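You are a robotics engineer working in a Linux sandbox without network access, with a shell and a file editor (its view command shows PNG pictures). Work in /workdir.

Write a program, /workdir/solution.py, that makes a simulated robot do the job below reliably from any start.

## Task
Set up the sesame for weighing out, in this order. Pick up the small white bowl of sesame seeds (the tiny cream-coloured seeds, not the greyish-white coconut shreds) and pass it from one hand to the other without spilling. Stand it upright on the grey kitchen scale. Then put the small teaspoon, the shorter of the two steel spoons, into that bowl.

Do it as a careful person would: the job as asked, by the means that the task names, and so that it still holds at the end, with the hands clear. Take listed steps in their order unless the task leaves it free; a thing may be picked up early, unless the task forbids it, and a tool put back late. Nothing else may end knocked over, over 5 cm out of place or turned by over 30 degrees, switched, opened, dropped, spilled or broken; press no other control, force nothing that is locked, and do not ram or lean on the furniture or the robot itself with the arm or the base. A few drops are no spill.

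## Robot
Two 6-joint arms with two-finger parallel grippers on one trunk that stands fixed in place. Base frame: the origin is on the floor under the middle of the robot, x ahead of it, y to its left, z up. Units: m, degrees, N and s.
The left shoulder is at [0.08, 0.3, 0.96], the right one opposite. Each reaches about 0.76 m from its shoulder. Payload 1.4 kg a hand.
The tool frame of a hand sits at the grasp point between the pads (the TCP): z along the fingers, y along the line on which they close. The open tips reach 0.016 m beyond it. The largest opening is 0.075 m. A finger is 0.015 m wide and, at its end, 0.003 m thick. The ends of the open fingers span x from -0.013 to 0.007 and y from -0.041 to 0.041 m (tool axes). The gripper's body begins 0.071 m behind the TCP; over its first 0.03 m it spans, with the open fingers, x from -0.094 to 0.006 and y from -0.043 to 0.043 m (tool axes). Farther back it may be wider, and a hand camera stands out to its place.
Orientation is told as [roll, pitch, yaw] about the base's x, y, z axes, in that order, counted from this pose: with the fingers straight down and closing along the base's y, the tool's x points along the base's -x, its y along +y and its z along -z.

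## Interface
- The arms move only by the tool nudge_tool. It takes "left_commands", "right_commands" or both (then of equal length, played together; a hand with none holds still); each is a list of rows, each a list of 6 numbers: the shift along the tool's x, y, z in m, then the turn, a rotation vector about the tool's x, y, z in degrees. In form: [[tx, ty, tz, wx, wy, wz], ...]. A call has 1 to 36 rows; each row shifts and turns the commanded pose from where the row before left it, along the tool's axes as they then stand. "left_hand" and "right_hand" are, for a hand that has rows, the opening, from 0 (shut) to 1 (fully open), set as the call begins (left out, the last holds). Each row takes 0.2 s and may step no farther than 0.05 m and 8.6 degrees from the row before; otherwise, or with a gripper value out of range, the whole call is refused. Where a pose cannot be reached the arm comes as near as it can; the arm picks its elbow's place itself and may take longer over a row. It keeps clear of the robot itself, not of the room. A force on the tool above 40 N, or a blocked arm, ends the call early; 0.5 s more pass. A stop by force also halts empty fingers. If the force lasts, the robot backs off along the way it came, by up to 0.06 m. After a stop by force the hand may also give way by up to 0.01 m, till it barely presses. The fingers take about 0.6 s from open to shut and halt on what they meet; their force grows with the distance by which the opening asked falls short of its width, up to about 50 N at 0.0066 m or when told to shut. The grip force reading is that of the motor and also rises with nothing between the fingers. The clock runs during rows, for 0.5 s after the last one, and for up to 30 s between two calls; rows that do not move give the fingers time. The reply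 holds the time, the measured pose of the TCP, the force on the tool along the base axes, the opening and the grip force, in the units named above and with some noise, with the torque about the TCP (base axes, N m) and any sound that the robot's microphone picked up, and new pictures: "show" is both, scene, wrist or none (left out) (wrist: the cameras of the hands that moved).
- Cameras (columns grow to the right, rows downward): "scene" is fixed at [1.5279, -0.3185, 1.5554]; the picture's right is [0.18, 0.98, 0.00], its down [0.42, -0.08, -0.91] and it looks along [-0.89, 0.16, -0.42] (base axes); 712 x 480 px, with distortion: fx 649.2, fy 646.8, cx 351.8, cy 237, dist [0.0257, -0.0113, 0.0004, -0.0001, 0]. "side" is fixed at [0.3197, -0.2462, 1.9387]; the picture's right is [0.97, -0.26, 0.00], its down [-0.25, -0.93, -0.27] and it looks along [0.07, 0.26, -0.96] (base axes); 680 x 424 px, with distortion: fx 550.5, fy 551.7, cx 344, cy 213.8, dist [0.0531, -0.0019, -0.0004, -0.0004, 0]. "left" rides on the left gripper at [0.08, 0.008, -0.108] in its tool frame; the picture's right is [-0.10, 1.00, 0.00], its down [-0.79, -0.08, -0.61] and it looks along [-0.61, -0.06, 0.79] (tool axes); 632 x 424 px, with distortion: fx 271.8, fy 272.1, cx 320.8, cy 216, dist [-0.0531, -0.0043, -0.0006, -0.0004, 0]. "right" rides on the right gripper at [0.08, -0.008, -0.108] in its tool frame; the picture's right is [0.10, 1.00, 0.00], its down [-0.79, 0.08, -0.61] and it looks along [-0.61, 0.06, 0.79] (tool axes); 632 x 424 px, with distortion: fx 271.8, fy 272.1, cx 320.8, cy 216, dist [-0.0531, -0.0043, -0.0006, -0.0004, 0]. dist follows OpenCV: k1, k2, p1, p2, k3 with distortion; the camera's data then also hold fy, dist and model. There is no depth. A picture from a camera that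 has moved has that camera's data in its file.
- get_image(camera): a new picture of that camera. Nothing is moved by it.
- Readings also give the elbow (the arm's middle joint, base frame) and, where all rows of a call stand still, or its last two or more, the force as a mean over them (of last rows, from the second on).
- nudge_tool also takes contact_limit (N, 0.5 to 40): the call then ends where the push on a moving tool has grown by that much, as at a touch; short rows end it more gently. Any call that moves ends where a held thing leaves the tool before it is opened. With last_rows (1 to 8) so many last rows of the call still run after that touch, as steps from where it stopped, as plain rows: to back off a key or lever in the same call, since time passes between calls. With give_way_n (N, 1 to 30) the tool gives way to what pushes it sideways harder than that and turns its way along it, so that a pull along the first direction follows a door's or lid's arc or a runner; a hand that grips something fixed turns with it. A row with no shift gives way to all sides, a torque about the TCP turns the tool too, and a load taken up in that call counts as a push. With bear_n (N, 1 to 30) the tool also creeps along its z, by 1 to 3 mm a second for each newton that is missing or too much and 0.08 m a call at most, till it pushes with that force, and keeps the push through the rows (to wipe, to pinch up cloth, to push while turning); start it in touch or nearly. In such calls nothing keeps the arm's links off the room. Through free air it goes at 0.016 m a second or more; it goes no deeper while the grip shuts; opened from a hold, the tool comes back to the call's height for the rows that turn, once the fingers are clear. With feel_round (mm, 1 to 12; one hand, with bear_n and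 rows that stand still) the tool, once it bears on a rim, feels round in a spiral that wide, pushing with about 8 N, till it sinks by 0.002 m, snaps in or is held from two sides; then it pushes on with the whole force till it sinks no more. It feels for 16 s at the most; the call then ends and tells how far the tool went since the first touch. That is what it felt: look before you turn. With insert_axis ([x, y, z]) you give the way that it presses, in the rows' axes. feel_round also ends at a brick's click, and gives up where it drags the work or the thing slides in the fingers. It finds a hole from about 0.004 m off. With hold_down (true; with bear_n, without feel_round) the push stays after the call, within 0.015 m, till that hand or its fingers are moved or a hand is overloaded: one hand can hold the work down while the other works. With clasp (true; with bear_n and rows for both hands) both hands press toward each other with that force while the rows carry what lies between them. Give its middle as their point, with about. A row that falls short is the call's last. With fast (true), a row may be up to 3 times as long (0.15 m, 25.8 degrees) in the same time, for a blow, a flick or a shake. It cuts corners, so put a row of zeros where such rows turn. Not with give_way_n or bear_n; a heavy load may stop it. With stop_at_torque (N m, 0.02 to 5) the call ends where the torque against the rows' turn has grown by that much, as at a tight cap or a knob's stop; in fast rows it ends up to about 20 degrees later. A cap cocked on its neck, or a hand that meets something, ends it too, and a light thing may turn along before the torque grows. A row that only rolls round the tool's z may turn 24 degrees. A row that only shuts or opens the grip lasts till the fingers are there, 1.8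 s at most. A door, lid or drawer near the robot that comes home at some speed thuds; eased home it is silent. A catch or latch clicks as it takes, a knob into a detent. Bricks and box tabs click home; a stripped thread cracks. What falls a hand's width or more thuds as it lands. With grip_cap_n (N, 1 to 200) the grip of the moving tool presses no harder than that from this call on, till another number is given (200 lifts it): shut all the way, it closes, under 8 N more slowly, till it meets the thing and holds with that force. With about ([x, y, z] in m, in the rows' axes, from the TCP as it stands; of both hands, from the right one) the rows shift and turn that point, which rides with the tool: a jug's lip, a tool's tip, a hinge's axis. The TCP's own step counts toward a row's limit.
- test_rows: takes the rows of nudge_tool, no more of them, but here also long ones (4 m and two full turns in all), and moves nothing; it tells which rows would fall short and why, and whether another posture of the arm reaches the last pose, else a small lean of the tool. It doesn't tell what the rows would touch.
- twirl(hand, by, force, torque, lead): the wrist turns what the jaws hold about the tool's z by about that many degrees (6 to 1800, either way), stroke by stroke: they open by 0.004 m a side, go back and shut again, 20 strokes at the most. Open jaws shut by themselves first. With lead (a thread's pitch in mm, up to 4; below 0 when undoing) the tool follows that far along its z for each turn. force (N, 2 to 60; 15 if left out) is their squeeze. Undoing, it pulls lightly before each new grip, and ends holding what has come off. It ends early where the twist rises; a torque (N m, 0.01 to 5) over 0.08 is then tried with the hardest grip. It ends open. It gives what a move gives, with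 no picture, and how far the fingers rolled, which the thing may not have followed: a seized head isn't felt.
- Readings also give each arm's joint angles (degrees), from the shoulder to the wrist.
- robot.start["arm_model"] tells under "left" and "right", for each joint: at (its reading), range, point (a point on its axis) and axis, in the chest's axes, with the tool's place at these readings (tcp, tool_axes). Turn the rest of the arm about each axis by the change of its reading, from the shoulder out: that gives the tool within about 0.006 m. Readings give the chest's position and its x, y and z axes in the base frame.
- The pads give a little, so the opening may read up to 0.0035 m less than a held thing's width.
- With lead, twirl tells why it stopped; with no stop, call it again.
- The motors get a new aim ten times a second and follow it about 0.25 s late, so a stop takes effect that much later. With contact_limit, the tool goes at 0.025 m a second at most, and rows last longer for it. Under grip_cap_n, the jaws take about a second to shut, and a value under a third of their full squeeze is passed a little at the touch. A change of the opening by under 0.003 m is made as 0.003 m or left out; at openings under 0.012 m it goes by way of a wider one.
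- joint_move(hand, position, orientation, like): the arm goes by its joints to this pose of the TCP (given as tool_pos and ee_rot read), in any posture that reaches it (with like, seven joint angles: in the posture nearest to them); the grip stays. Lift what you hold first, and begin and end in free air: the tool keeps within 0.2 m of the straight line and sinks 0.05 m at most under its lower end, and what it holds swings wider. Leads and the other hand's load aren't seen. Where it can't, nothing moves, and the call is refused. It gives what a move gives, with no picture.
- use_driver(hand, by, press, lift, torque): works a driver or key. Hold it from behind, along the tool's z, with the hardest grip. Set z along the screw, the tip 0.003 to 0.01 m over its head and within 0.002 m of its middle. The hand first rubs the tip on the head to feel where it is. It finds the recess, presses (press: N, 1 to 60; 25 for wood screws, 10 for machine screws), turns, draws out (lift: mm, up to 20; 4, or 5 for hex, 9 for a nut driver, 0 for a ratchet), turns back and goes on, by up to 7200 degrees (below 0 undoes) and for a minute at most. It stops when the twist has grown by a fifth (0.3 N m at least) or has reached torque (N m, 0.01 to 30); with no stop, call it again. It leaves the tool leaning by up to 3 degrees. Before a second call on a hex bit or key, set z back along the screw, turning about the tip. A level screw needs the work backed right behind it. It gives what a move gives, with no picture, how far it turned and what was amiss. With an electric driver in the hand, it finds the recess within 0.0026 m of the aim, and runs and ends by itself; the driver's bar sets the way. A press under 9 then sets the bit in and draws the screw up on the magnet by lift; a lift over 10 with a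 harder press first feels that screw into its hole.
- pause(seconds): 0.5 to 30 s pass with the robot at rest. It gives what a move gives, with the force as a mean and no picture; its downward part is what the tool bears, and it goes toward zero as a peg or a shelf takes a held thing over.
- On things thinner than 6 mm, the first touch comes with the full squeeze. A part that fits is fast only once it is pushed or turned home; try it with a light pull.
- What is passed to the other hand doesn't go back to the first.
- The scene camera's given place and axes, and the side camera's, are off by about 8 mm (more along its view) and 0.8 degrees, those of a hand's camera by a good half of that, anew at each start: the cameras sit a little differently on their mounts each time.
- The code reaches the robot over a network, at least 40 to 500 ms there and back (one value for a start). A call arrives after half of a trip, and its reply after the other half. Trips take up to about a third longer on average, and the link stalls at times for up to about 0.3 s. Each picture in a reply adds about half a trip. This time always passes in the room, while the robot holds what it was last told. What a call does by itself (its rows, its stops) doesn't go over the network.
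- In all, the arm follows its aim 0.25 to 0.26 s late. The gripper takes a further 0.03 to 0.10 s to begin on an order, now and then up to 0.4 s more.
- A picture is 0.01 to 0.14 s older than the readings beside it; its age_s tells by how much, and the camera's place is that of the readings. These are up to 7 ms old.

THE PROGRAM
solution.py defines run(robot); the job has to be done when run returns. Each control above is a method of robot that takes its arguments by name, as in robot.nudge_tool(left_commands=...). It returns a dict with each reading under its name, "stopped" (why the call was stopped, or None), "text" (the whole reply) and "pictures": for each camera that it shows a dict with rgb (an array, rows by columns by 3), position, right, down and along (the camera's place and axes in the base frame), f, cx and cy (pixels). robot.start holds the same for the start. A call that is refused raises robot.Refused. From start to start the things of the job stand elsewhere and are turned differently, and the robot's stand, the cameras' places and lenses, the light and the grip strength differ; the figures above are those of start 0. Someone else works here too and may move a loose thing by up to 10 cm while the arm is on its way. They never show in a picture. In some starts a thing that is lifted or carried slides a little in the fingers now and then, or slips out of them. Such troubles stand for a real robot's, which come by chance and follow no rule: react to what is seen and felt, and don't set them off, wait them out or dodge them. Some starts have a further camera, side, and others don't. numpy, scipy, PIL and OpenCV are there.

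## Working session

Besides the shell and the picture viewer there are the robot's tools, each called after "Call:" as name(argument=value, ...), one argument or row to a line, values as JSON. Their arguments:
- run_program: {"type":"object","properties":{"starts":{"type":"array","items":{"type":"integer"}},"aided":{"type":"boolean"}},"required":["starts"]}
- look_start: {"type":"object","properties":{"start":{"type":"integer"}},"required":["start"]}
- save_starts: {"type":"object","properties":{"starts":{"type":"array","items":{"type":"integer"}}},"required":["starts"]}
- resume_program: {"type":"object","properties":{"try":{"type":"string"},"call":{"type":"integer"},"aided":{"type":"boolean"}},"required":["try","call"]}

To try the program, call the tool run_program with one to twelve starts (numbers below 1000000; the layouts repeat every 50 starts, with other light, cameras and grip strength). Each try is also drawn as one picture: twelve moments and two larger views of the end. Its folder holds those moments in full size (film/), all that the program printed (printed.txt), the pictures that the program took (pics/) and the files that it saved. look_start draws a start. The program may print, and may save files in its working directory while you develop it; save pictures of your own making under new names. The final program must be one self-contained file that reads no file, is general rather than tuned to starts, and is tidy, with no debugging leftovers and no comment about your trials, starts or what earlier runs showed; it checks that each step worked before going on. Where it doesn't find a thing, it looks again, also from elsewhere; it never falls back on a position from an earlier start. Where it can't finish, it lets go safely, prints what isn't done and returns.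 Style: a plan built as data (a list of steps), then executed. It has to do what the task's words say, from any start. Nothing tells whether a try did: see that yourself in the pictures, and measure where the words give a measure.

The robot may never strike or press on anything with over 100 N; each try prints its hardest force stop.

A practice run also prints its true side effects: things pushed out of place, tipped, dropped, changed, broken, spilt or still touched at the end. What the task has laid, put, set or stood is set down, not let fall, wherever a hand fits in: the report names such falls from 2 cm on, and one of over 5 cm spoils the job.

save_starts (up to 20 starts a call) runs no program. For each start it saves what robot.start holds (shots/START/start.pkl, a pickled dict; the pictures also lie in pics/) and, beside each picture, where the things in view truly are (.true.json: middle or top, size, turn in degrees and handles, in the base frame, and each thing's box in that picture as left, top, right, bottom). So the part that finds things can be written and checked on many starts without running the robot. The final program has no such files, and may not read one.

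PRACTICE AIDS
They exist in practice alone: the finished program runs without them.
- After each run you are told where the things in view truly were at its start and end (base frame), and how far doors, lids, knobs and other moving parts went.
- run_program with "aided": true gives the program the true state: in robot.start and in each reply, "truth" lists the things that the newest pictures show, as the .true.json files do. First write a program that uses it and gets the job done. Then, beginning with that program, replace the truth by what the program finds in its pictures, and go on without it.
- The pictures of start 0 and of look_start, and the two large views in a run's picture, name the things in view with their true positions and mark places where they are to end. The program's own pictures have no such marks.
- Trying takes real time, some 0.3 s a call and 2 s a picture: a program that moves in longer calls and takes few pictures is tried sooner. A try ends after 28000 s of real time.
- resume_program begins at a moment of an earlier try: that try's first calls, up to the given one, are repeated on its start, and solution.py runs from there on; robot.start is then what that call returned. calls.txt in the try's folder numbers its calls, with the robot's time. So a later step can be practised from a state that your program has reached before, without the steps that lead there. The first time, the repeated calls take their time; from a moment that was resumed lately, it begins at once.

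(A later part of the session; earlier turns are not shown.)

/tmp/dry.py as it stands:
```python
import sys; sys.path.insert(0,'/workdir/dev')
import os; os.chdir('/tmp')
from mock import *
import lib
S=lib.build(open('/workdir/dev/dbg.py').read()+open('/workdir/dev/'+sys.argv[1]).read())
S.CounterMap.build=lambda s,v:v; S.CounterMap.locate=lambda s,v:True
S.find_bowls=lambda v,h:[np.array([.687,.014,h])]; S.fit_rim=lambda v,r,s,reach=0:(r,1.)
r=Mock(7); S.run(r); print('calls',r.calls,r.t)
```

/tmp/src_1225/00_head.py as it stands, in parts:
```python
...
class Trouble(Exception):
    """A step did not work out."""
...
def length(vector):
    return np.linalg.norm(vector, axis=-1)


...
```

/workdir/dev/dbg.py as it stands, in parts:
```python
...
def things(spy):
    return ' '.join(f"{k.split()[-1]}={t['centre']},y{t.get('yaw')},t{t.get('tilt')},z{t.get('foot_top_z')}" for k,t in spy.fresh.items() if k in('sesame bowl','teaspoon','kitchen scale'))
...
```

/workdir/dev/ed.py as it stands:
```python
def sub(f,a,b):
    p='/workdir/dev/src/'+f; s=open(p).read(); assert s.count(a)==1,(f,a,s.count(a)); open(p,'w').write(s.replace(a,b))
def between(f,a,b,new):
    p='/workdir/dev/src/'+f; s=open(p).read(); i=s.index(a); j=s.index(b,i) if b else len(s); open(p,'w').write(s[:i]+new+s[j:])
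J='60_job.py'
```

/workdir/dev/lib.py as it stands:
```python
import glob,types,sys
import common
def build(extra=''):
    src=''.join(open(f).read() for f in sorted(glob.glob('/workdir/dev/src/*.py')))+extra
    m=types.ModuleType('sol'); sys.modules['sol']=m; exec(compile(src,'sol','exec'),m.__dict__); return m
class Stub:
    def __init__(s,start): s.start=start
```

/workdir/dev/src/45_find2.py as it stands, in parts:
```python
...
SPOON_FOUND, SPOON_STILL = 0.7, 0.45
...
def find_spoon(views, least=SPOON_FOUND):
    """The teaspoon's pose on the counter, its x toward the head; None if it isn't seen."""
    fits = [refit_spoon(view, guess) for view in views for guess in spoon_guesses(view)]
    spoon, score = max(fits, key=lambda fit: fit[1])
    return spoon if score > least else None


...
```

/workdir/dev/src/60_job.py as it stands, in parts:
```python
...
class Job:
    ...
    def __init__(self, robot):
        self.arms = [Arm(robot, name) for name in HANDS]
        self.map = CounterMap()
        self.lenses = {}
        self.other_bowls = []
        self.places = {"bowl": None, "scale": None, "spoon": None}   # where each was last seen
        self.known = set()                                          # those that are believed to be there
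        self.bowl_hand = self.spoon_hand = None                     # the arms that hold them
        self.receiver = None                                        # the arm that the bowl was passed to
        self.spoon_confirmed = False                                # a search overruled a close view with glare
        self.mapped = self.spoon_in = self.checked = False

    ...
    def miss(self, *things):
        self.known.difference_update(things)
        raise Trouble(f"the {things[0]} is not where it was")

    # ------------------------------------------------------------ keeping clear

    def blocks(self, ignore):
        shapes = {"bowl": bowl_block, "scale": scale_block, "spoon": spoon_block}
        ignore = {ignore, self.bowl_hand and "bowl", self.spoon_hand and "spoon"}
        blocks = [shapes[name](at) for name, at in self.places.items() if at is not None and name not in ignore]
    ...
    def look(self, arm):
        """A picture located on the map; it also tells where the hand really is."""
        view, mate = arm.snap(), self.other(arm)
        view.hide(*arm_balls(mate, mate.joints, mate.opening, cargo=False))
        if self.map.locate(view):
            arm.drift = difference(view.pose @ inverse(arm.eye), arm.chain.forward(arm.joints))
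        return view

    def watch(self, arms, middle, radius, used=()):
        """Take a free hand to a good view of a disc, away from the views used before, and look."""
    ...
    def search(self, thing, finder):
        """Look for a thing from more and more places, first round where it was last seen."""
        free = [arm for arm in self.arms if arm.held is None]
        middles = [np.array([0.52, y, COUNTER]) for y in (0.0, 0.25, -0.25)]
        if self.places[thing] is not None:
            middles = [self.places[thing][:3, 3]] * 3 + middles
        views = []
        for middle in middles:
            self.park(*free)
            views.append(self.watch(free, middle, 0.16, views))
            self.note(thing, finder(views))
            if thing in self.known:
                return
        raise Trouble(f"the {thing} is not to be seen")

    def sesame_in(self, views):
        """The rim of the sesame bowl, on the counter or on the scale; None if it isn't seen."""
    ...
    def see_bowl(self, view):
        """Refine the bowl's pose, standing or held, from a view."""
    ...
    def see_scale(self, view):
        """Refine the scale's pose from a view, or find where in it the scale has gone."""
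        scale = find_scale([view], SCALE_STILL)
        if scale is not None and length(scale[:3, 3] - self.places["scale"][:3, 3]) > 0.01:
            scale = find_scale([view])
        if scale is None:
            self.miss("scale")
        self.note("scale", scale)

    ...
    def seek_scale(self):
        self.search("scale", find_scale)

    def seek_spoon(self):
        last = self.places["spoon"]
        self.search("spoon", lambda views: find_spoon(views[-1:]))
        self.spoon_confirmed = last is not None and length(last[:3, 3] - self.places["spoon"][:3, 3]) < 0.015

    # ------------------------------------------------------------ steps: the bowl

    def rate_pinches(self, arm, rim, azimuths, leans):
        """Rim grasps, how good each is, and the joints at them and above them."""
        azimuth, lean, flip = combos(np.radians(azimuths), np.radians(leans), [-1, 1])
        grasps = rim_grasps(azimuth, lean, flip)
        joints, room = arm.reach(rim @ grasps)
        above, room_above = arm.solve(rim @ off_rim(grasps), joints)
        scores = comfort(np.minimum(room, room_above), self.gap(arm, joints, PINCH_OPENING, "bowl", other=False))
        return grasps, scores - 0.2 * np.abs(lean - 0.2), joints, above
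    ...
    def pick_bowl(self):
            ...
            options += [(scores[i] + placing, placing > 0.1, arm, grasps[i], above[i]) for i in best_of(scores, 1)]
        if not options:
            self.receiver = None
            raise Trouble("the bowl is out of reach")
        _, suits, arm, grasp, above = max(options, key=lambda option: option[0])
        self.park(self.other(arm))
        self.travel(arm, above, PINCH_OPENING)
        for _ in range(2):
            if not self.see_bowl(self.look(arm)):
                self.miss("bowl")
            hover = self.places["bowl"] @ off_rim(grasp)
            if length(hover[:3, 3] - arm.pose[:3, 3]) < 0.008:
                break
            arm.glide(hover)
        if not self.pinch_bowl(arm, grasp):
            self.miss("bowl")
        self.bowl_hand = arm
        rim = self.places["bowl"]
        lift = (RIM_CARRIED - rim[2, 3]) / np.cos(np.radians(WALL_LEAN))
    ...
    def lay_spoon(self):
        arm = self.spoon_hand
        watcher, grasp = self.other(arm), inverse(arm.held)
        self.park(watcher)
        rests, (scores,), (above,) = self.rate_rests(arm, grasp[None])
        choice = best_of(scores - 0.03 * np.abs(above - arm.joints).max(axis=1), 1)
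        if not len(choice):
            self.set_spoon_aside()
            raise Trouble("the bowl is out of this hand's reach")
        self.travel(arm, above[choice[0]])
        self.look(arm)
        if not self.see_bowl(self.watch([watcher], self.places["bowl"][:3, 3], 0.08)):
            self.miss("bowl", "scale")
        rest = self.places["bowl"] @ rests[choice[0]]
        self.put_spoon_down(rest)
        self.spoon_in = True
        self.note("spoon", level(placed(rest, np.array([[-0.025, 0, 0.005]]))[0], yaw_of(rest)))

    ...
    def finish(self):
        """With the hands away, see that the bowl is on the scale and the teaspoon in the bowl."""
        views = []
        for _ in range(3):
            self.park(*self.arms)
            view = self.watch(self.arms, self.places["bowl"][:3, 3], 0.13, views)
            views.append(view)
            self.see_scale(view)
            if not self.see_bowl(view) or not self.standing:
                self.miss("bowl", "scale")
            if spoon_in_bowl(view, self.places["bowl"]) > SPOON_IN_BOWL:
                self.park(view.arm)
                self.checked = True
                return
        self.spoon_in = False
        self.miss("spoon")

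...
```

```bash
cd /workdir; cat dev/src/40_find.py; sed -n 1,136p dev/src/00_head.py | grep -n -i -E 'scale|SPOON_' ; sed -n 300,342p dev/src/60_job.py
```

```text
# ---------------------------------------------------------------- finding the bowl

PLAY_STANDING = np.eye(6)[:3] * [[0.008], [0.008], [0.001]]


def rim_points(rim, count=90, radius=BOWL_RADIUS):
    return placed(rim, radius * heading(np.linspace(0, 2 * np.pi, count, endpoint=False)))


def bowl_edges(rim, view):
    """A bowl's outline and near rim in a view: their points in its own frame, and outward normals in the picture."""
    lean = np.radians(np.linspace(RIM_LEAN, 46, 40))[:, None]
    out = heading(np.linspace(0, 2 * np.pi, 90, endpoint=False))[:, None]
    facets = np.cos(lean) * out - np.sin(lean) * UP
    wall = BOWL_RADIUS * out + WALL_CURVE * (facets - facets[:, :1])
    in_sight = ((((inverse(rim) @ view.pose)[:3, 3] - wall) * facets).sum(axis=-1) > 0).sum(axis=1)
    loops = np.stack([wall[np.arange(len(wall)), np.minimum(in_sight, len(lean) - 1)], wall[:, 1]])
    pixels = view.project(placed(rim, loops))
    normals = unit(np.roll(pixels, -1, axis=1) - np.roll(pixels, 1, axis=1) + 1e-9)[..., ::-1] * [1, -1]
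    normals *= np.sign(((pixels - pixels.mean(axis=(0, 1))) * normals).sum())
    used = np.stack([np.full(len(wall), True), (in_sight > 4) & (length(pixels[0] - pixels[1]) > 1.5)])
    return loops[used], normals[used]


def edge_field(image, sigma, faint):
    """The image's gradient along rows and columns, levelled so that every clear edge counts alike."""
    smooth = blur(np.log(image + 25.0), sigma)
    field = np.stack([cv2.Sobel(smooth, -1, 0, 1), cv2.Sobel(smooth, -1, 1, 0)]) / 8
    return field / (np.hypot(*field) + faint)


def find_bowls(views, height):
    """Middles of the white rims that lie level at this height, the clearest first."""
    grid = CounterMap.grid(height)
    cells = np.indices((91, 91)) - 45.0
    distance = np.hypot(*cells) + 1e-6
    ring = np.exp(-0.5 * (distance - BOWL_RADIUS / CounterMap.CELL) ** 2)
    ring /= ring.sum()
    total, worth = np.zeros((2,) + CounterMap.SHAPE)
    for view in views:
        colours, seen = view.flatten(grid)
        weight = seen / np.maximum(view.detail(grid) / 0.002, 1) ** 3
        grey = colours.mean(axis=2)
        bright = np.clip(blur(grey, 1.5) / 120, 0, 1)
        for part, direction in zip(edge_field(grey, 0.8, 0.015), cells / distance):
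            total -= cv2.filter2D(part * bright * weight, -1, direction * ring)
        worth += cv2.filter2D(weight, -1, ring)
    score = total / (worth + 0.15)
    bowls = []
    for _ in range(10):
        cell = np.unravel_index(score.argmax(), score.shape)
        if score[cell] < 0.25:
            break
        bowls.append(grid[cell])
        score[length(grid - grid[cell]) < 1.8 * BOWL_RADIUS] = 0
    return bowls


def creaminess(views, middle):
    """The share of a bowl's filling that is as bright and as cream-coloured as sesame."""
    x, y = combos(*[np.linspace(-0.032, 0.032, 25)] * 2)
    disc = np.column_stack([x, y, 0 * x])[np.hypot(x, y) < 0.032] + middle
    shares, weights = [0.0], [1e-3]
    for view in views:
        sight = unit(middle - view.pose[:3, 3])
        pixels = view.project(disc + 0.008 * (sight - UP) * [1, 1, 0])
        wall = view.project(rim_points(pose(np.eye(3), middle), radius=BOWL_RADIUS - 0.004))
        if view.shows(pixels).mean() < 0.7 or view.shows(wall).mean() < 0.5 or sight[2] > -0.4:
            continue
        filling, china = (np.stack([sample(view.rgb[..., c].astype(float), at[view.shows(at)]) for c in range(3)], -1)
                          for at in (pixels, wall))
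        white = np.median(china[china.sum(axis=1) >= np.median(china.sum(axis=1))], axis=0)
        red, green, blue = (filling / white).T
        cream = (green > 0.93) & (blue < 0.97 * green) & (blue > 0.6 * red) & (red < 1.25 * green)
        unclipped = np.where(filling[:, 1] < 250, 1.0, np.where(filling[:, 2] < 245, 0.3, 0.02))
        shares.append(np.average(cream, weights=unclipped))
        weights.append(unclipped.mean() * (0.002 / view.detail(middle[None])[0]) ** 2)
    return np.average(shares, weights=weights)


def fit_rim(view, rim, play):
    """Fit the rim's pose to a view by sums of the changes in play. Also gives the share of edges that match."""
    shade = blur(view.rgb.mean(axis=2) / 150, 0.7)

    def moved(state):
        return nudged(rim, state @ play)

    def errors(state, points, pixels, normals):
        return ((view.project(placed(moved(state), points)) - pixels) * normals).sum(axis=1)

    def costs(state, finds, width):
        misses = errors(state, *finds)
        return np.concatenate([state, np.sign(misses) * np.sqrt(np.log1p((misses / width) ** 2))])

    def refine(state):
        for window in (0.011, 0.004, 0.002, 0.0015):
            points, normals = bowl_edges(moved(state), view)
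            span = max(2.0, window * view.focal[0] / length(rim[:3, 3] - view.pose[:3, 3]))
            steps = np.arange(-span, span, 0.25)
            scan = view.project(placed(moved(state), points))[:, None] + steps[:, None] * normals[:, None]
            drop = sample(shade, scan - 0.7 * normals[:, None]) - sample(shade, scan + 0.7 * normals[:, None])
            best = (np.sqrt(np.maximum(drop, 0)) * (1 - 0.5 * (steps / span) ** 2)).argmax(axis=1)
            shown = view.shows(scan).all(axis=1)
            which = np.flatnonzero(shown & (drop[np.arange(len(best)), best] > 0.04))
            finds = (points[which], scan[which, best[which]], normals[which])
            state = least_squares(costs, state, args=(finds, max(0.8, span / 4)), max_nfev=15).x
        misses, count = errors(state, *finds), max(shown.sum(), 40)
        return np.exp(-misses ** 2).sum() / count - 0.004 * state @ state, state, (np.abs(misses) < 1.2).sum() / count

    starts = np.vstack([np.zeros(len(play)), 1.2 * np.random.default_rng(0).normal(size=(30, len(play)))])
    _, state, share = max(map(refine, starts), key=lambda fit: fit[0])
    return moved(state), share


def play_in_hand(tool, rim):
    """How a pinched bowl may be off: by the hand's own error, by turns about the pinch, by a slide down its wall."""
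    lever = rim[:3, 3] - tool[:3, 3]
    out = -np.sign(tool[:3, 1] @ lever) * tool[:3, 1]
    along = unit(np.cross(UP, out))
    spins = np.array([0.06 * out, 0.02 * along, 0.06 * UP, -0.004 / WALL_CURVE * along])
    shifts = np.cross(spins, lever) + np.outer([0, 0, 0, 0.004], np.cross(along, out))
    return np.vstack([0.003 * np.eye(6)[:3], np.hstack([shifts, spins])])


1:"""Set up the sesame for weighing: hand the bowl over, stand it on the scale, add the teaspoon.
26:SCALE_SIZE = (0.17, 0.22)
27:SCALE_HEIGHT = 0.018
28:SCALE_CORNER = 0.015
30:SPOON_SHAPE = np.array([[-65, 4.5, 2], [-56, 4.8, 2], [-46, 4.8, 2.5], [-36, 4.4, 4], [-26, 4, 6], [-16, 3.4, 8],
        tips = np.linspace(BOWL_TIP, 0, 3)
        paths = (arm.line(*(carrying(arm.held, *stop, tip=tip) for stop in stops)) for tip in tips)
        return next((path for path in paths if path is not None), None)

    def carry_way(self, arm, spot, yaw):
        """Joints that take the bowl from where it is to a spot; None if there is no free way."""
        rim = arm.pose @ arm.held
        path = self.tipped(arm, (rim[:2, 3], yaw_of(rim)), (spot, yaw))
        if path is None:
            return None
        gaps = self.gap(arm, path, 0.004)
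        return path if gaps.min() > min(0.005, gaps[0] - 0.004) else None

    def carry(self, arm, path, speed=0.08):
        if path is None:
            raise Trouble(f"the {arm.name} arm cannot take the bowl there")
        arm.play(path, speed)
        arm.settle(arm.forward(path[-1]), 0.003)

    def hold_level(self, arm, spot, yaw, height=RIM_CARRIED):
        self.carry(arm, arm.line(carrying(arm.held, spot, yaw, height)), speed=0.04)

    def rate_carries(self, arm, spot):
        """Turns of the held bowl over a spot, how good each is, and the joints."""
        now = yaw_of(arm.pose @ arm.held)
        turns = np.radians(np.arange(-150, 151, 10))
        joints, room = arm.reach(carrying(arm.held, spot, now + turns))
        scores = comfort(room - 0.04, self.gap(arm, joints, 0.004, other=False))
        return now + turns, scores - 0.03 * np.abs(turns), joints

    def plan_passing(self):
        """A spot and turn for the bowl, and the taker's grasp in its frame, with the hands well apart."""
        giver, taker = self.bowl_hand, self.other(self.bowl_hand)
        placing = self.rate_pinches(taker, self.over_scale(), AZIMUTHS, LEANS)[1].reshape(len(AZIMUTHS), -1).max(axis=0)
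        options = []
        for spot in np.column_stack(combos([0.48, 0.53], [-0.12, -0.06, 0.0, 0.06, 0.12])):
            rim = level([*spot, RIM_CARRIED], 0.0)
            yaws, give_scores, give_joints = self.rate_carries(giver, spot)
            grasps, take_scores, take_joints, above = self.rate_pinches(taker, rim, AZIMUTHS, LEANS)
            take_scores += 0.5 * np.tile(placing, len(AZIMUTHS))
            gives, takes = best_of(give_scores, 16), best_of(take_scores, 60)
            middles, radii = arm_balls(giver, give_joints[gives, None], PINCH_OPENING, cargo=False)
            apart = np.minimum(*(ball_gaps(middles, radii, *arm_balls(taker, joints[takes], PINCH_OPENING)).min(axis=-1)
```

```bash
cd /workdir; cat dev/replay.py; cat dev/dry.py; ls tries 2>/dev/null | tail -30; ls
```

```text
"""replay a logged run through the current code (no robot): returns job; hooks may be installed before"""
from common import *; import lib,time
np.set_printoptions(precision=4,suppress=True,linewidth=190)
class End(Exception): pass
def views_of(S,path):
    """all views of a run, located on that run's map"""
    L=pickle.load(open(path+'/log.pkl','rb')); cal=pickle.load(open(path+'/cal.pkl','rb'))
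    rb=lib.Stub(L[0]['r']); arms={h:S.Arm(rb,h) for h in S.HANDS}; M=S.CounterMap(); M.pattern,M.known=cal['map']
    for h,a in arms.items(): a.offsets,a.eye=cal[h]
    out={}
    for i,e in enumerate(L):
        if e['tag'] in('nudge','pause'):
            for a in arms.values(): a.read(e['r'])
        if e['tag']=='image':
            h=e['args']['camera']; v=S.View(e['r']['pictures'][h],arms[h]); m=arms['left' if h=='right' else 'right']
            v.hide(*S.arm_balls(m,m.joints,m.opening,cargo=False)); v.truth={t['name']:t for t in e['r'].get('truth',[])}; v.tools={k:a.pose for k,a in arms.items()}
            out[i]=v
    return out,M,L
import sys; sys.path.insert(0,'/workdir/dev')
import os; os.chdir('/tmp')
from mock import *
import lib,io,contextlib
def dry(n,verbose=False):
    S=lib.build(open('/workdir/dev/dbg.py').read()); T=load(n)[1]
    def lv(t,z): return S.level([*t['centre'][:2],z],np.radians(t['yaw']))
    b=np.array(T['sesame bowl']['centre']); w=T.get('walnut bowl',{'centre':np.array(T['walnut piece']['centre'])*0+b+[.007,.115,0]})['centre']
    if abs(T['sesame bowl']['yaw']+90)>2: w=[.694,.129,0]
    S.CounterMap.build=lambda s,v:v; S.CounterMap.locate=lambda s,v:False; S.find_fingers=lambda a,v:None
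    B=[np.array([*x[:2],.9485]) for x in(b,w,np.array(w)+[.05,-.216,0])]
    S.find_bowls=lambda v,h:list(B) if h<.95 else []; S.creaminess=lambda v,m:1.*(m is B[0]); S.fit_rim=lambda v,r,s:(r.copy(),1.)
    S.find_scale=lambda v,*a:lv(T['kitchen scale'],.918); S.find_spoon=lambda v,least=.7:lv(T['teaspoon'],.9) if least<1 else None; S.refit_spoon=lambda v,s:(s,1.)
    S.TIMELINE=False; S.BOWL_WEIGHT=0.; S.Arm.STICKING=S.Arm.STICKING*.1; S.spoon_in_bowl=lambda *a:1.
    r=Mock(n); t=time.time(); o=io.StringIO()
    with contextlib.redirect_stdout(o): S.run(r)
    g=[l.split('grip 0.0 ')[1].split(' F=')[0] for l in S.NOTES if 'grip 0.0 ' in l]
    print(n,r.calls,round(r.t),round(time.time()-t),o.getvalue()[:300].replace('\n',' | ').replace(': the sesame bowl stands on the scale with the teaspoon in it.',''),[x[0]+x.split('q=')[1] for x in g],flush=True)
    if verbose: print('\n'.join(S.NOTES))
if __name__=='__main__':
    for n in sys.argv[1:]:
        if n!='-v': dry(int(n),'-v' in sys.argv)
dev
pics
runs
shots
solution.py
start0
view
```

```bash
cd /workdir; cat dev/src/45_find2.py | sed -n 1,60p; grep -n "SCALE_STILL\|SPOON_STILL" dev/src/*.py; ls runs | tail -15; ls runs/029_start82 runs/029_start82/pics | head -60; cat dev/t39.py | head -40
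```

```text
# ---------------------------------------------------------------- finding the scale and the teaspoon

# The least match that counts as a thing: anywhere, and where it is known to have been.
SCALE_FOUND, SCALE_STILL = 0.5, 0.3
SPOON_FOUND, SPOON_STILL = 0.7, 0.45
SPOON_IN_BOWL = 0.5


def peaks(score, count, apart):
    """Cells of the highest local maxima."""
    cells = np.argwhere(score >= cv2.dilate(score, np.ones((apart, apart), np.uint8)))
    return cells[np.argsort(-score[tuple(cells.T)])[:count]]


def find_scale(views, least=SCALE_FOUND):
    """The pose of the middle of the scale's top, a bright rounded rectangle; None if it isn't seen."""
    grid = CounterMap.grid(COUNTER + SCALE_HEIGHT)[::2, ::2]
    fields, worth = np.zeros((2,) + grid.shape[:2], np.float32), np.zeros(grid.shape[:2], np.float32)
    for view in views:
        colours, seen = view.flatten(grid)
        weight = cv2.erode(seen.astype(np.float32), np.ones((5, 5))) / np.maximum(view.detail(grid) / 0.002, 1) ** 3
        fields += edge_field(colours[..., 2], 1.0, 0.05) * weight
        worth += weight
    fields /= worth + 0.02
    seen = worth / (worth + 0.02)
    x, y = (np.indices((101, 101)) - 50.0) * 2 * CounterMap.CELL
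    best, found = least, None
    for yaw in np.radians(np.arange(0, 180, 3)):
        across = np.abs(x * np.cos(yaw) + y * np.sin(yaw)) - SCALE_SIZE[0] / 2 + SCALE_CORNER
        along = np.abs(y * np.cos(yaw) - x * np.sin(yaw)) - SCALE_SIZE[1] / 2 + SCALE_CORNER
        outside = np.hypot(np.maximum(across, 0), np.maximum(along, 0)) - SCALE_CORNER
        outline = np.exp(-0.5 * (outside / 0.002) ** 2)
        outline /= outline.sum()
        normals = unit(np.stack(np.gradient(outside), axis=-1) + 1e-12) * outline[..., None]
        score = -sum(cv2.filter2D(field, -1, normal, borderType=cv2.BORDER_CONSTANT)
                     for field, normal in zip(fields, np.moveaxis(normals, -1, 0)))
        score /= 0.4 + 0.6 * cv2.filter2D(seen, -1, outline, borderType=cv2.BORDER_CONSTANT)
        if score.max() > best:
            best, found = score.max(), level(grid[np.unravel_index(score.argmax(), score.shape)], yaw)
    return found


def spoon_scores(view, spoons):
    """How well the teaspoon's outline, at each of these poses, parts bright steel from dark stone."""
    along, half, height = SPOON_SHAPE.T
    middle = np.column_stack([along, 0 * along, height])
    inner, outer = (np.outer(offset, [0, 1, 0]) for offset in (0.65 * half * (half > 0.01), half + 0.004))
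    ends = middle[[0, 0, -1]]
    beyond = ends + np.outer([-0.011, -0.022, 0.017], [1, 0, 0])
    model = np.vstack([middle + inner, ends, middle - inner, ends, middle + outer, beyond, middle - outer, beyond])
    pixels = view.project(placed(spoons, model)).reshape(len(spoons), 4, -1, 2)
    steel, stone = np.split(sample(view.shine, pixels), 2, axis=1)
    contrast = np.tanh((steel.min(axis=1) - stone.max(axis=1)) / 0.4) * view.shows(pixels).all(axis=1)
    handle, head, tips = (part.mean(axis=1) for part in np.split(contrast, [-6, -3], axis=1))
    trust = 1 / (1 + (view.detail(spoons[:, :3, 3]) / 0.0064) ** 3)
    return trust * (0.4 * handle + 0.35 * head + 0.25 * tips)


def refit_spoon(view, spoon):
    """The spoon's pose refined round a guess, and its score."""
dev/src/45_find2.py:4:SCALE_FOUND, SCALE_STILL = 0.5, 0.3
dev/src/45_find2.py:5:SPOON_FOUND, SPOON_STILL = 0.7, 0.45
dev/src/60_job.py:175:        scale = find_scale([view], SCALE_STILL)
dev/src/60_job.py:189:        if score < SPOON_STILL and not self.spoon_confirmed:
026_start82
027_start82
028_start75
029_start100
029_start102
029_start103
029_start105
029_start109
029_start111
029_start113
029_start114
029_start117
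029_start122
029_start125
029_start82
runs/029_start82:
calls.txt
film
film.png
pics
printed.txt
solution.py

runs/029_start82/pics:
000_left.json
000_left.png
000_right.json
000_right.png
000_scene.json
000_scene.png
000_side.json
000_side.png
009_left.json
009_left.png
013_left.json
013_left.png
017_left.json
017_left.png
021_left.json
021_left.png
026_left.json
026_left.png
031_right.json
031_right.png
035_right.json
035_right.png
039_right.json
039_right.png
043_right.json
043_right.png
048_right.json
048_right.png
054_left.json
054_left.png
075_right.json
075_right.png
093_left.json
093_left.png
102_left.json
102_left.png
112_left.json
112_left.png
119_left.json
119_left.png
129_left.json
129_left.png
135_left.json
135_left.png
145_left.json
145_left.png
152_left.json
152_left.png
161_left.json
161_left.png
169_left.json
import pickle,glob,sys,re
for p in sorted(sum([glob.glob(f'/workdir/runs/{a}_*') for a in sys.argv[1:]],[])):
    notes=open(p+'/notes.txt').read().splitlines(); L=pickle.load(open(p+'/log.pkl','rb')); on=False; out=[]
    for n in notes:
        c=int(n[1:n.index(']')])
        if '=====' in n: on='teaspoon' not in n
        if on and ' grip 0.0 ' in n:
            h='left' if ' grip 0.0 l' in n else 'right'; seq=[]
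            for e in L[c:c+40]:
                if e['tag']!='image':
                    if e['args'].get(h+'_hand',0)>0: break
                    o=round(e['r'][h+'_opening']*1e4)
                    if not seq or [x for x in seq if isinstance(x,int)][-1]!=o: seq.append(o)
                else:
                    seq+=[f"t{t.get('tilt')}z{round(t['centre'][2]*1e3)}" for t in e['r'].get('truth') or [] if t['name']=='sesame bowl']
            out.append(h[0]+':'+','.join(map(str,seq)))
    print(p.split('/')[-1],' '.join(out))
```

```bash
cd /workdir/dev && python - <<'E'
from ed import *
sub(J,'''        self.spoon_confirmed = False                                # a search overruled a close view with glare
''','')
sub(J,'''        self.bowl_hand = self.spoon_hand = None                     # the arms that hold them
''','''        self.confirmed = set()                                      # those that a search found still in their place
        self.bowl_hand = self.spoon_hand = None                     # the arms that hold them
''')
sub(J,'''        raise Trouble(f"the {things[0]} is not where it was")
''','''        raise Trouble(f"the {things[0]} is not where it was")

    def doubt(self, *things):
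        """A close view, which may glare or be cut off, misses a thing. A search from elsewhere has the last word."""
        if things[0] not in self.confirmed:
            self.miss(*things)
''')
sub(J,'''        if self.places[thing] is not None:
            middles = [self.places[thing][:3, 3]] * 3 + middles
        views = []
''','''        last, views = self.places[thing], []
        if last is not None:
            middles = [last[:3, 3]] * 3 + middles
        self.confirmed.discard(thing)
''')
sub(J,'''            if thing in self.known:
                return
''','''            if thing in self.known:
                if last is not None and length(last[:3, 3] - self.places[thing][:3, 3]) < 0.015:
                    self.confirmed.add(thing)
                return
''')
sub(J,'''        if scale is None:
            self.miss("scale")
''','''        if scale is None:
            self.doubt("scale")
''')
sub(J,'''        if score < SPOON_STILL and not self.spoon_confirmed:
            self.miss("spoon")
''','''        if score < SPOON_STILL:
            self.doubt("spoon")
''')
between(J,'''        last = self.places["spoon"]
        self.search("spoon"''','''
    # ------------------------------------------------------------ steps: the bowl''','''        self.search("spoon", lambda views: find_spoon(views[-1:]))
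''')
sub(J,'''            if not self.see_bowl(self.look(arm)):
                self.miss("bowl")
''','''            if not self.see_bowl(self.look(arm)):
                self.doubt("bowl")
''')
sub(J,'''        if not self.see_bowl(self.watch([watcher], self.places["bowl"][:3, 3], 0.08)):
            self.miss("bowl", "scale")
''','''        if not self.see_bowl(self.watch([watcher], self.places["bowl"][:3, 3], 0.08)):
            self.doubt("bowl", "scale")
''')
sub(J,'''            if not self.see_bowl(view) or not self.standing:
                self.miss("bowl", "scale")
            if spoon_in_bowl''','''            if not self.see_bowl(view):
                self.doubt("bowl", "scale")
            if not self.standing:
                self.miss("bowl", "scale")
            if spoon_in_bowl''')
E
cd /workdir; grep -n "confirmed\|doubt" dev/src/*.py; (for s in 0 2 9 32; do OMP_NUM_THREADS=1 timeout 200 python dev/dry.py $s & done; wait)
```

```text
dev/src/60_job.py:17:        self.confirmed = set()                                      # those that a search found still in their place
dev/src/60_job.py:41:    def doubt(self, *things):
dev/src/60_job.py:43:        if things[0] not in self.confirmed:
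dev/src/60_job.py:138:        self.confirmed.discard(thing)
dev/src/60_job.py:145:                    self.confirmed.add(thing)
dev/src/60_job.py:187:            self.doubt("scale")
dev/src/60_job.py:198:            self.doubt("spoon")
dev/src/60_job.py:289:                self.doubt("bowl")
dev/src/60_job.py:522:            self.doubt("bowl", "scale")
dev/src/60_job.py:568:                self.doubt("bowl", "scale")
0 101 185 23 Done |  ['l[ 21  48  52  54  76 -98]', 'r[23 33 69 53 72 31]', 'l[ 16  24  93  36  79 -19]']
32 101 181 24 Done |  ['l[ 25  58  44  31  71 -52]', 'r[14 34 68 52 59 -1]', 'r[ 38  45  62  35  75 -19]']
2 116 221 26 Done |  ['r[ 20  56  41  47  73 -67]', 'l[28 25 91 36 87 66]', 'r[23 33 69 53 72 31]', 'r[ 26  49  55  40  67 -47]']
9 126 226 26 Could not put the teaspoon into the bowl: the bowl is out of this hand's reach. | Done |  ['l[ 38  55  40  56  91 -69]', 'r[16 28 76 53 69 24]', 'l[ 19  39  68  45  78 -21]', 'r[ 40  39  67  50 109  36]']
```

```bash
cd /workdir; cat dev/src/00_head.py dev/src/10_arm.py
```

```text
"""Set up the sesame for weighing: hand the bowl over, stand it on the scale, add the teaspoon.

The arms' own readings are some degrees off, so the hand cameras first map the stone pattern of
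the counter. Matching later pictures to that map tells where a hand really is. All lengths are in
metres and all poses are 4 x 4 matrices in the base frame unless stated otherwise.
"""
from contextlib import suppress
from dataclasses import dataclass
from itertools import combinations

import cv2
import numpy as np
from scipy.ndimage import map_coordinates
from scipy.optimize import least_squares
from scipy.spatial import cKDTree
from scipy.spatial.transform import Rotation

COUNTER = 0.900          # height of the worktop
BOWL_RADIUS = 0.058
BOWL_HEIGHT = 0.0485
BOWL_WALL = 0.002        # the least that the fingers read with the wall between them
BOWL_WEIGHT = 2.1        # N, with its filling
RIM_LEAN = 16.0          # degrees by which the bowl's wall leans out at the rim
WALL_CURVE = 0.1         # radius of the arc in which it runs down from there
WALL_LEAN = 27.0         # its lean where the fingers pinch it
SCALE_SIZE = (0.17, 0.22)
SCALE_HEIGHT = 0.018
SCALE_CORNER = 0.015
# Along the teaspoon from its handle to its head: place, half width and height of its top.
SPOON_SHAPE = np.array([[-65, 4.5, 2], [-56, 4.8, 2], [-46, 4.8, 2.5], [-36, 4.4, 4], [-26, 4, 6], [-16, 3.4, 8],
                        [-6, 2.8, 10], [4, 2.3, 11.5], [14, 2.2, 13], [34, 11, 9], [47, 14.5, 9], [60, 11, 9]]) / 1000
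MAX_OPENING = 0.075
HANDS = {"left": 1, "right": -1}
UP = np.array([0.0, 0.0, 1.0])
FINGERS_DOWN = np.diag([-1.0, 1.0, -1.0])


class Trouble(Exception):
    """A step did not work out."""


# ---------------------------------------------------------------- geometry

def pose(rotation, position):
    position = np.asarray(position, float)
    out = np.zeros(np.broadcast_shapes(rotation.shape[:-2], position.shape[:-1]) + (4, 4))
    out[..., :3, :3], out[..., :3, 3], out[..., 3, 3] = rotation, position, 1.0
    return out


def level(position, yaw):
    return pose(turn(np.asarray(yaw)[..., None] * UP), position)


def yaw_of(frame):
    return np.arctan2(frame[1, 0], frame[0, 0])


def tilt_of(frame):
    return np.degrees(np.arccos(min(frame[2, 2], 1.0)))


def inverse(frame):
    return np.linalg.inv(frame)


def turn(vector):
    return Rotation.from_rotvec(vector).as_matrix()


def turn_vector(rotation):
    return Rotation.from_matrix(rotation).as_rotvec()


def unit(vector):
    return vector / np.linalg.norm(vector, axis=-1, keepdims=True)


def length(vector):
    return np.linalg.norm(vector, axis=-1)


def heading(angle):
    """Level unit vectors at these angles (radians) from the base's x."""
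    return np.stack([np.cos(angle), np.sin(angle), 0.0 * angle], axis=-1)


def placed(frame, points):
    """Points of a frame, or of many frames, in the frame's parent."""
    return points @ np.swapaxes(frame[..., :3, :3], -1, -2) + frame[..., None, :3, 3]


def shifted(frame, shift):
    return pose(frame[..., :3, :3], frame[..., :3, 3] + shift)


def nudged(frame, change):
    """The frame shifted by change[:3] and turned about its origin by change[3:]."""
    return pose(turn(change[3:]) @ frame[..., :3, :3], frame[..., :3, 3] + change[:3])


def difference(goal, frame):
    """The change that takes frame to goal (see nudged)."""
    spin = turn_vector(goal[..., :3, :3] @ np.swapaxes(frame[..., :3, :3], -1, -2))
    return np.concatenate([goal[..., :3, 3] - frame[..., :3, 3], spin], axis=-1)


def from_axes(axes, position):
    left, _, right = np.linalg.svd(np.array(axes, float).T)
    return pose(left @ right, position)


def combos(*values):
    """All combinations of the given values, one flat array for each."""
    return [grid.ravel() for grid in np.meshgrid(*values, indexing="ij")]


def resampled(rows, marks, at):
    """The rows, which lie at the marks, interpolated at other places."""
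    return np.stack([np.interp(at, marks, column) for column in rows.T], axis=-1)


def best_of(scores, count):
    """Indices of the highest scores, leaving out those of minus infinity."""
    order = np.argsort(-scores)[:count]
    return order[np.isfinite(scores[order])]


def blur(image, sigma):
    return cv2.GaussianBlur(image.astype(np.float32), (0, 0), sigma)


def sample(image, pixels):
    return map_coordinates(image, [pixels[..., 1], pixels[..., 0]], order=1, mode="nearest")


# ---------------------------------------------------------------- arms

PARK = np.radians([-15, 0, 75, 76, 90, 0])
SURVEY = np.radians([[0, 5, 68, 76, 88, 0], [25, 5, 72, 74, 100, 45], [42, 15, 62, 72, 95, 20],
                     [30, 32, 50, 72, 85, -75], [18, 30, 55, 72, 80, 75]])
POSTURES = np.random.default_rng(0).uniform(np.radians([-25, -10, 35, 0, 45, -105]),
                                            np.radians([70, 70, 125, 81, 135, 105]), (30000, 6))
NO_BALLS = np.zeros((0, 4))


def pose_key(frames):
    return np.concatenate([frames[..., :3, 3], 0.15 * frames[..., :3, 1], 0.15 * frames[..., :3, 2]], axis=-1)


class Chain:
    """Kinematics of one arm; every method takes many postures at once."""
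    USED = [0, 1, 3, 4, 5, 6]
    WEIGHT = np.array([1, 1, 1, 0.2, 0.2, 0.2])

    def __init__(self, model, chest):
        self.zero = np.radians(model["at"])[self.USED]
        self.low, self.high = np.radians(model["range"])[self.USED].T
        self.low, self.high = self.low + 0.03, self.high - 0.03
        self.low[2] = np.radians(22.0)  # the elbow never straightens
        self.points = np.array(model["point"])[self.USED] + chest
        self.axes = unit(np.array(model["axis"])[self.USED])
        self.tool = from_axes(model["tool_axes"], np.array(model["tcp"]) + chest)
        self.skews = [np.cross(np.eye(3), axis) for axis in self.axes]

    def links(self, joints):
        """The tool's pose, and a point on each joint's axis and that axis."""
        frame = np.broadcast_to(np.eye(4), joints.shape[:-1] + (4, 4))
        points, axes = [], []
        for index, (point, axis, skew) in enumerate(zip(self.points, self.axes, self.skews)):
            points.append(frame[..., :3, :3] @ point + frame[..., :3, 3])
            axes.append(frame[..., :3, :3] @ axis)
            angle = (joints[..., index] - self.zero[index])[..., None, None]
            spin = np.eye(3) + np.sin(angle) * skew + (1 - np.cos(angle)) * (skew @ skew)
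            frame = frame @ pose(spin, point - spin @ point)
        return frame @ self.tool, np.stack(points, -2), np.stack(axes, -2)

    def forward(self, joints):
        return self.links(joints)[0]

    def solve(self, goals, seed, rounds=30, weight=WEIGHT):
        """Joints for these tool poses, and whether they reach them."""
        joints = np.broadcast_to(seed, goals.shape[:-2] + (6,)).copy()
        for _ in range(rounds):
            tool, points, axes = self.links(joints)
            error = difference(goals, tool) * weight
            moves = np.cross(axes, tool[..., None, :3, 3] - points)
            jacobian = np.concatenate([moves, axes], axis=-1) * weight
            normal = jacobian @ np.swapaxes(jacobian, -1, -2) + 1e-4 * np.eye(6)
            step = np.linalg.solve(normal, jacobian @ error[..., None])[..., 0]
            step *= 0.4 / np.maximum(0.4, np.abs(step).max(axis=-1, keepdims=True))
            joints = np.clip(joints + step, self.low, self.high)
        return joints, length(difference(goals, self.forward(joints)) * weight) < 5e-4


class Arm:
    """One arm: where it really is, and how to command it there."""
    ROW_SHIFT, ROW_TURN, MAX_ROWS = 0.04, np.radians(7.0), 36
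    STIFFNESS = np.array([80.0, 80.0, 80.0, 10.0, 10.0, 10.0])   # N m per radian
    STICKING = np.radians([0.12, 0.5, 0.35, 0.15, 0.3, 0.35])    # lag that friction leaves

    def __init__(self, robot, name):
        self.robot, self.name, self.side = robot, name, HANDS[name]
        self.chain = Chain(robot.start["arm_model"][name], np.array(robot.start["chest position"]))
        self.lookup = cKDTree(pose_key(self.chain.forward(POSTURES)))
        self.offsets = np.zeros(6)  # real joint angles less the readings
        self.drift = np.zeros(6)    # what the last located picture added to the pose
        self.slack = np.zeros(6)    # lead of the command against friction
        self.trim = np.zeros(6)     # further lead, learnt while settling
        self.load = None            # where in the tool's frame a bowl's weight acts
        self.held = None            # the pose of a held thing in the tool's frame
        self.cargo = NO_BALLS       # balls that cover that thing, in its own frame
        self.eye = None             # the camera in the tool's frame
        self.read(robot.start)
        self.command = self.reading

    def read(self, reply):
        angles = Rotation.from_euler("xyz", reply[self.name + "_ee_rot"], degrees=True)
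        self.reading = pose(angles.as_matrix() @ FINGERS_DOWN, reply[self.name + "_tool_pos"])
        rough = np.radians(reply[self.name + "_joint angles"])[Chain.USED]
        self.read_joints = self.chain.solve(self.reading, rough, rounds=2)[0]
        self.opening = reply[self.name + "_opening"]
        self.reply = reply

    @property
    def joints(self):
        return self.read_joints + self.offsets

    @property
    def pose(self):
        return self.forward(self.joints)

    def forward(self, joints):
        return nudged(self.chain.forward(joints), self.drift)

    def solve(self, goals, seed=None):
        """Real joints for these poses, and the room (radians) that they leave to the joints' ends."""
        seed = self.joints if seed is None else seed
        joints, reached = self.chain.solve(nudged(goals, -self.drift), seed)
        return joints, np.where(reached, self.room(joints), -1.0)

    def reach(self, goals):
        """Like solve, for poses anywhere over the counter."""
        return self.solve(goals, POSTURES[self.lookup.query(pose_key(goals))[1]])

    def raised(self, joints, height):
        """Joints with the tool straight above its place at these; it tilts where it has to."""
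        goal = shifted(self.chain.forward(joints), np.multiply.outer(height, UP))
        upright, reached = self.chain.solve(goal, joints)
        tilted = self.chain.solve(goal, joints, weight=np.array([1, 1, 1, 0.03, 0.03, 0.03]))[0]
        return np.where(reached[..., None], upright, tilted)

    def rise(self, height, opening=None):
        self.play(self.raised(self.joints, np.linspace(0, height, 8)), 0.08, opening)

    def room(self, joints):
        rooms = [np.minimum(angles - self.chain.low, self.chain.high - angles)
                 for angles in (joints, joints - self.offsets)]
        return np.minimum(*rooms).min(axis=-1)

    def sag(self, joints):
        """How far the joints give under the load."""
        if self.load is None:
            return 0.0
        tools, points, axes = self.chain.links(joints)
        torques = np.cross(placed(tools, self.load[None]) - points, -BOWL_WEIGHT * UP)
        return (torques * axes).sum(axis=-1) / self.STIFFNESS

    def commands(self, path):
        """The joint commands under which the soft, sticking joints follow a path."""
        steps = np.diff(np.vstack([self.joints, path]), axis=0)
        leads = []
        for step in steps:
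            self.slack = np.clip(self.slack + 1.7 * step, -self.STICKING, self.STICKING)
            self.trim = self.trim * np.exp(-2 * np.abs(step).max())
            leads.append(self.slack + self.trim)
        return np.clip(path - self.offsets - self.sag(path) + leads, self.chain.low, self.chain.high)

    def play(self, path, speed=0.2, opening=None):
        """Follow a path of real joint angles, starting and ending gently."""
        first = self.chain.solve(self.command, self.read_joints, rounds=5)[0]
        path = np.vstack([first, self.commands(np.atleast_2d(path))])
        dense = resampled(path, np.arange(len(path)), np.linspace(0, len(path) - 1, 8 * len(path)))
        tools = self.chain.forward(dense)
        steps = difference(tools[1:], tools[:-1])
        share = min(1.0, 0.2 * speed / self.ROW_SHIFT)
        cost = np.max([length(steps[:, :3]) / self.ROW_SHIFT, length(steps[:, 3:]) / self.ROW_TURN,
                       np.abs(np.diff(dense, axis=0)).max(axis=1) / 0.2], axis=0) / share
        progress = np.concatenate([[0.0], np.cumsum(cost + 1e-9)])
        count = int(np.ceil(progress[-1] * np.pi / 2)) + 1
        stops = progress[-1] * (1 - np.cos(np.pi * np.minimum(np.arange(1, count + 2) / count, 1))) / 2
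        aims = self.chain.forward(resampled(dense, progress, stops))
        for row in range(0, len(aims), self.MAX_ROWS):
            self.send(aims[row:row + self.MAX_ROWS], opening)

    def send(self, aims, opening=None, **options):
        steps = inverse(np.concatenate([self.command[None], aims[:-1]])) @ aims
        rows = np.hstack([steps[:, :3, 3], np.degrees(turn_vector(steps[:, :3, :3]))])
        options[self.name + "_commands"] = rows.tolist()
        if opening is not None:
            options[self.name + "_hand"] = opening / MAX_OPENING
        self.read(self.robot.nudge_tool(**options))
        if self.reply["stopped"] or "out of reach" in self.reply["text"]:
            self.command, self.slack, self.trim = self.reading, np.zeros(6), np.zeros(6)
            raise Trouble(f"the {self.name} arm was stopped: {self.reply['stopped'] or 'out of reach'}")
        self.command = aims[-1]

    def line(self, *goals, start=None):
        """Joints along straight lines through the goals; None where these are out of reach."""
        path = [self.joints if start is None else start]
        poses, last = [], self.forward(path[0])
        for goal in goals:
            change = difference(goal, last)
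            count = 2 + int(length(change[:3]) / 0.01 + length(change[3:]) / 0.05)
            poses += [nudged(last, change * part) for part in np.linspace(0, 1, count)[1:]]
            last = goal
        for goal in nudged(np.array(poses), -self.drift):
            joints, reached = self.chain.solve(goal, path[-1], rounds=6)
            if not reached and length(difference(goal, self.chain.forward(joints)) * Chain.WEIGHT) > 0.004:
                return None
            path.append(joints)
        return np.array(path[1:])

    def glide(self, *goals, speed=0.1, opening=None):
        path = self.line(*goals)
        if path is None:
            raise Trouble(f"the {self.name} arm cannot reach along its way")
        self.play(path, speed, opening)

    def settle(self, goal, within=0.0015):
        """Lead the command on until the joints, which stick, have brought the tool to the goal."""
        joints = self.solve(goal)[0]
        for _ in range(4):
            error = difference(goal, self.pose)
            if length(error[:3]) < within and length(error[3:]) < 0.015:
                break
            missing = joints - self.joints
            self.trim = np.clip(self.trim + 0.7 * missing * (missing * self.slack > 0), -0.04, 0.04)
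            self.play(joints, speed=0.05)

    def grip(self, opening, force=200):
        self.send(np.array([self.command] * 7), opening, grip_cap_n=force)

    @property
    def gripping(self):
        return 0.0005 < self.opening < 0.012

    def still_gripping(self):
        self.read(self.robot.pause(seconds=0.5))
        return self.gripping

    def forget_thing(self):
        self.load, self.held, self.cargo = None, None, NO_BALLS

    def snap(self):
        """A new picture from this hand's camera, taken at rest."""
        self.read(self.robot.pause(seconds=0.5))
        return View(self.robot.get_image(camera=self.name)["pictures"][self.name], self)
```

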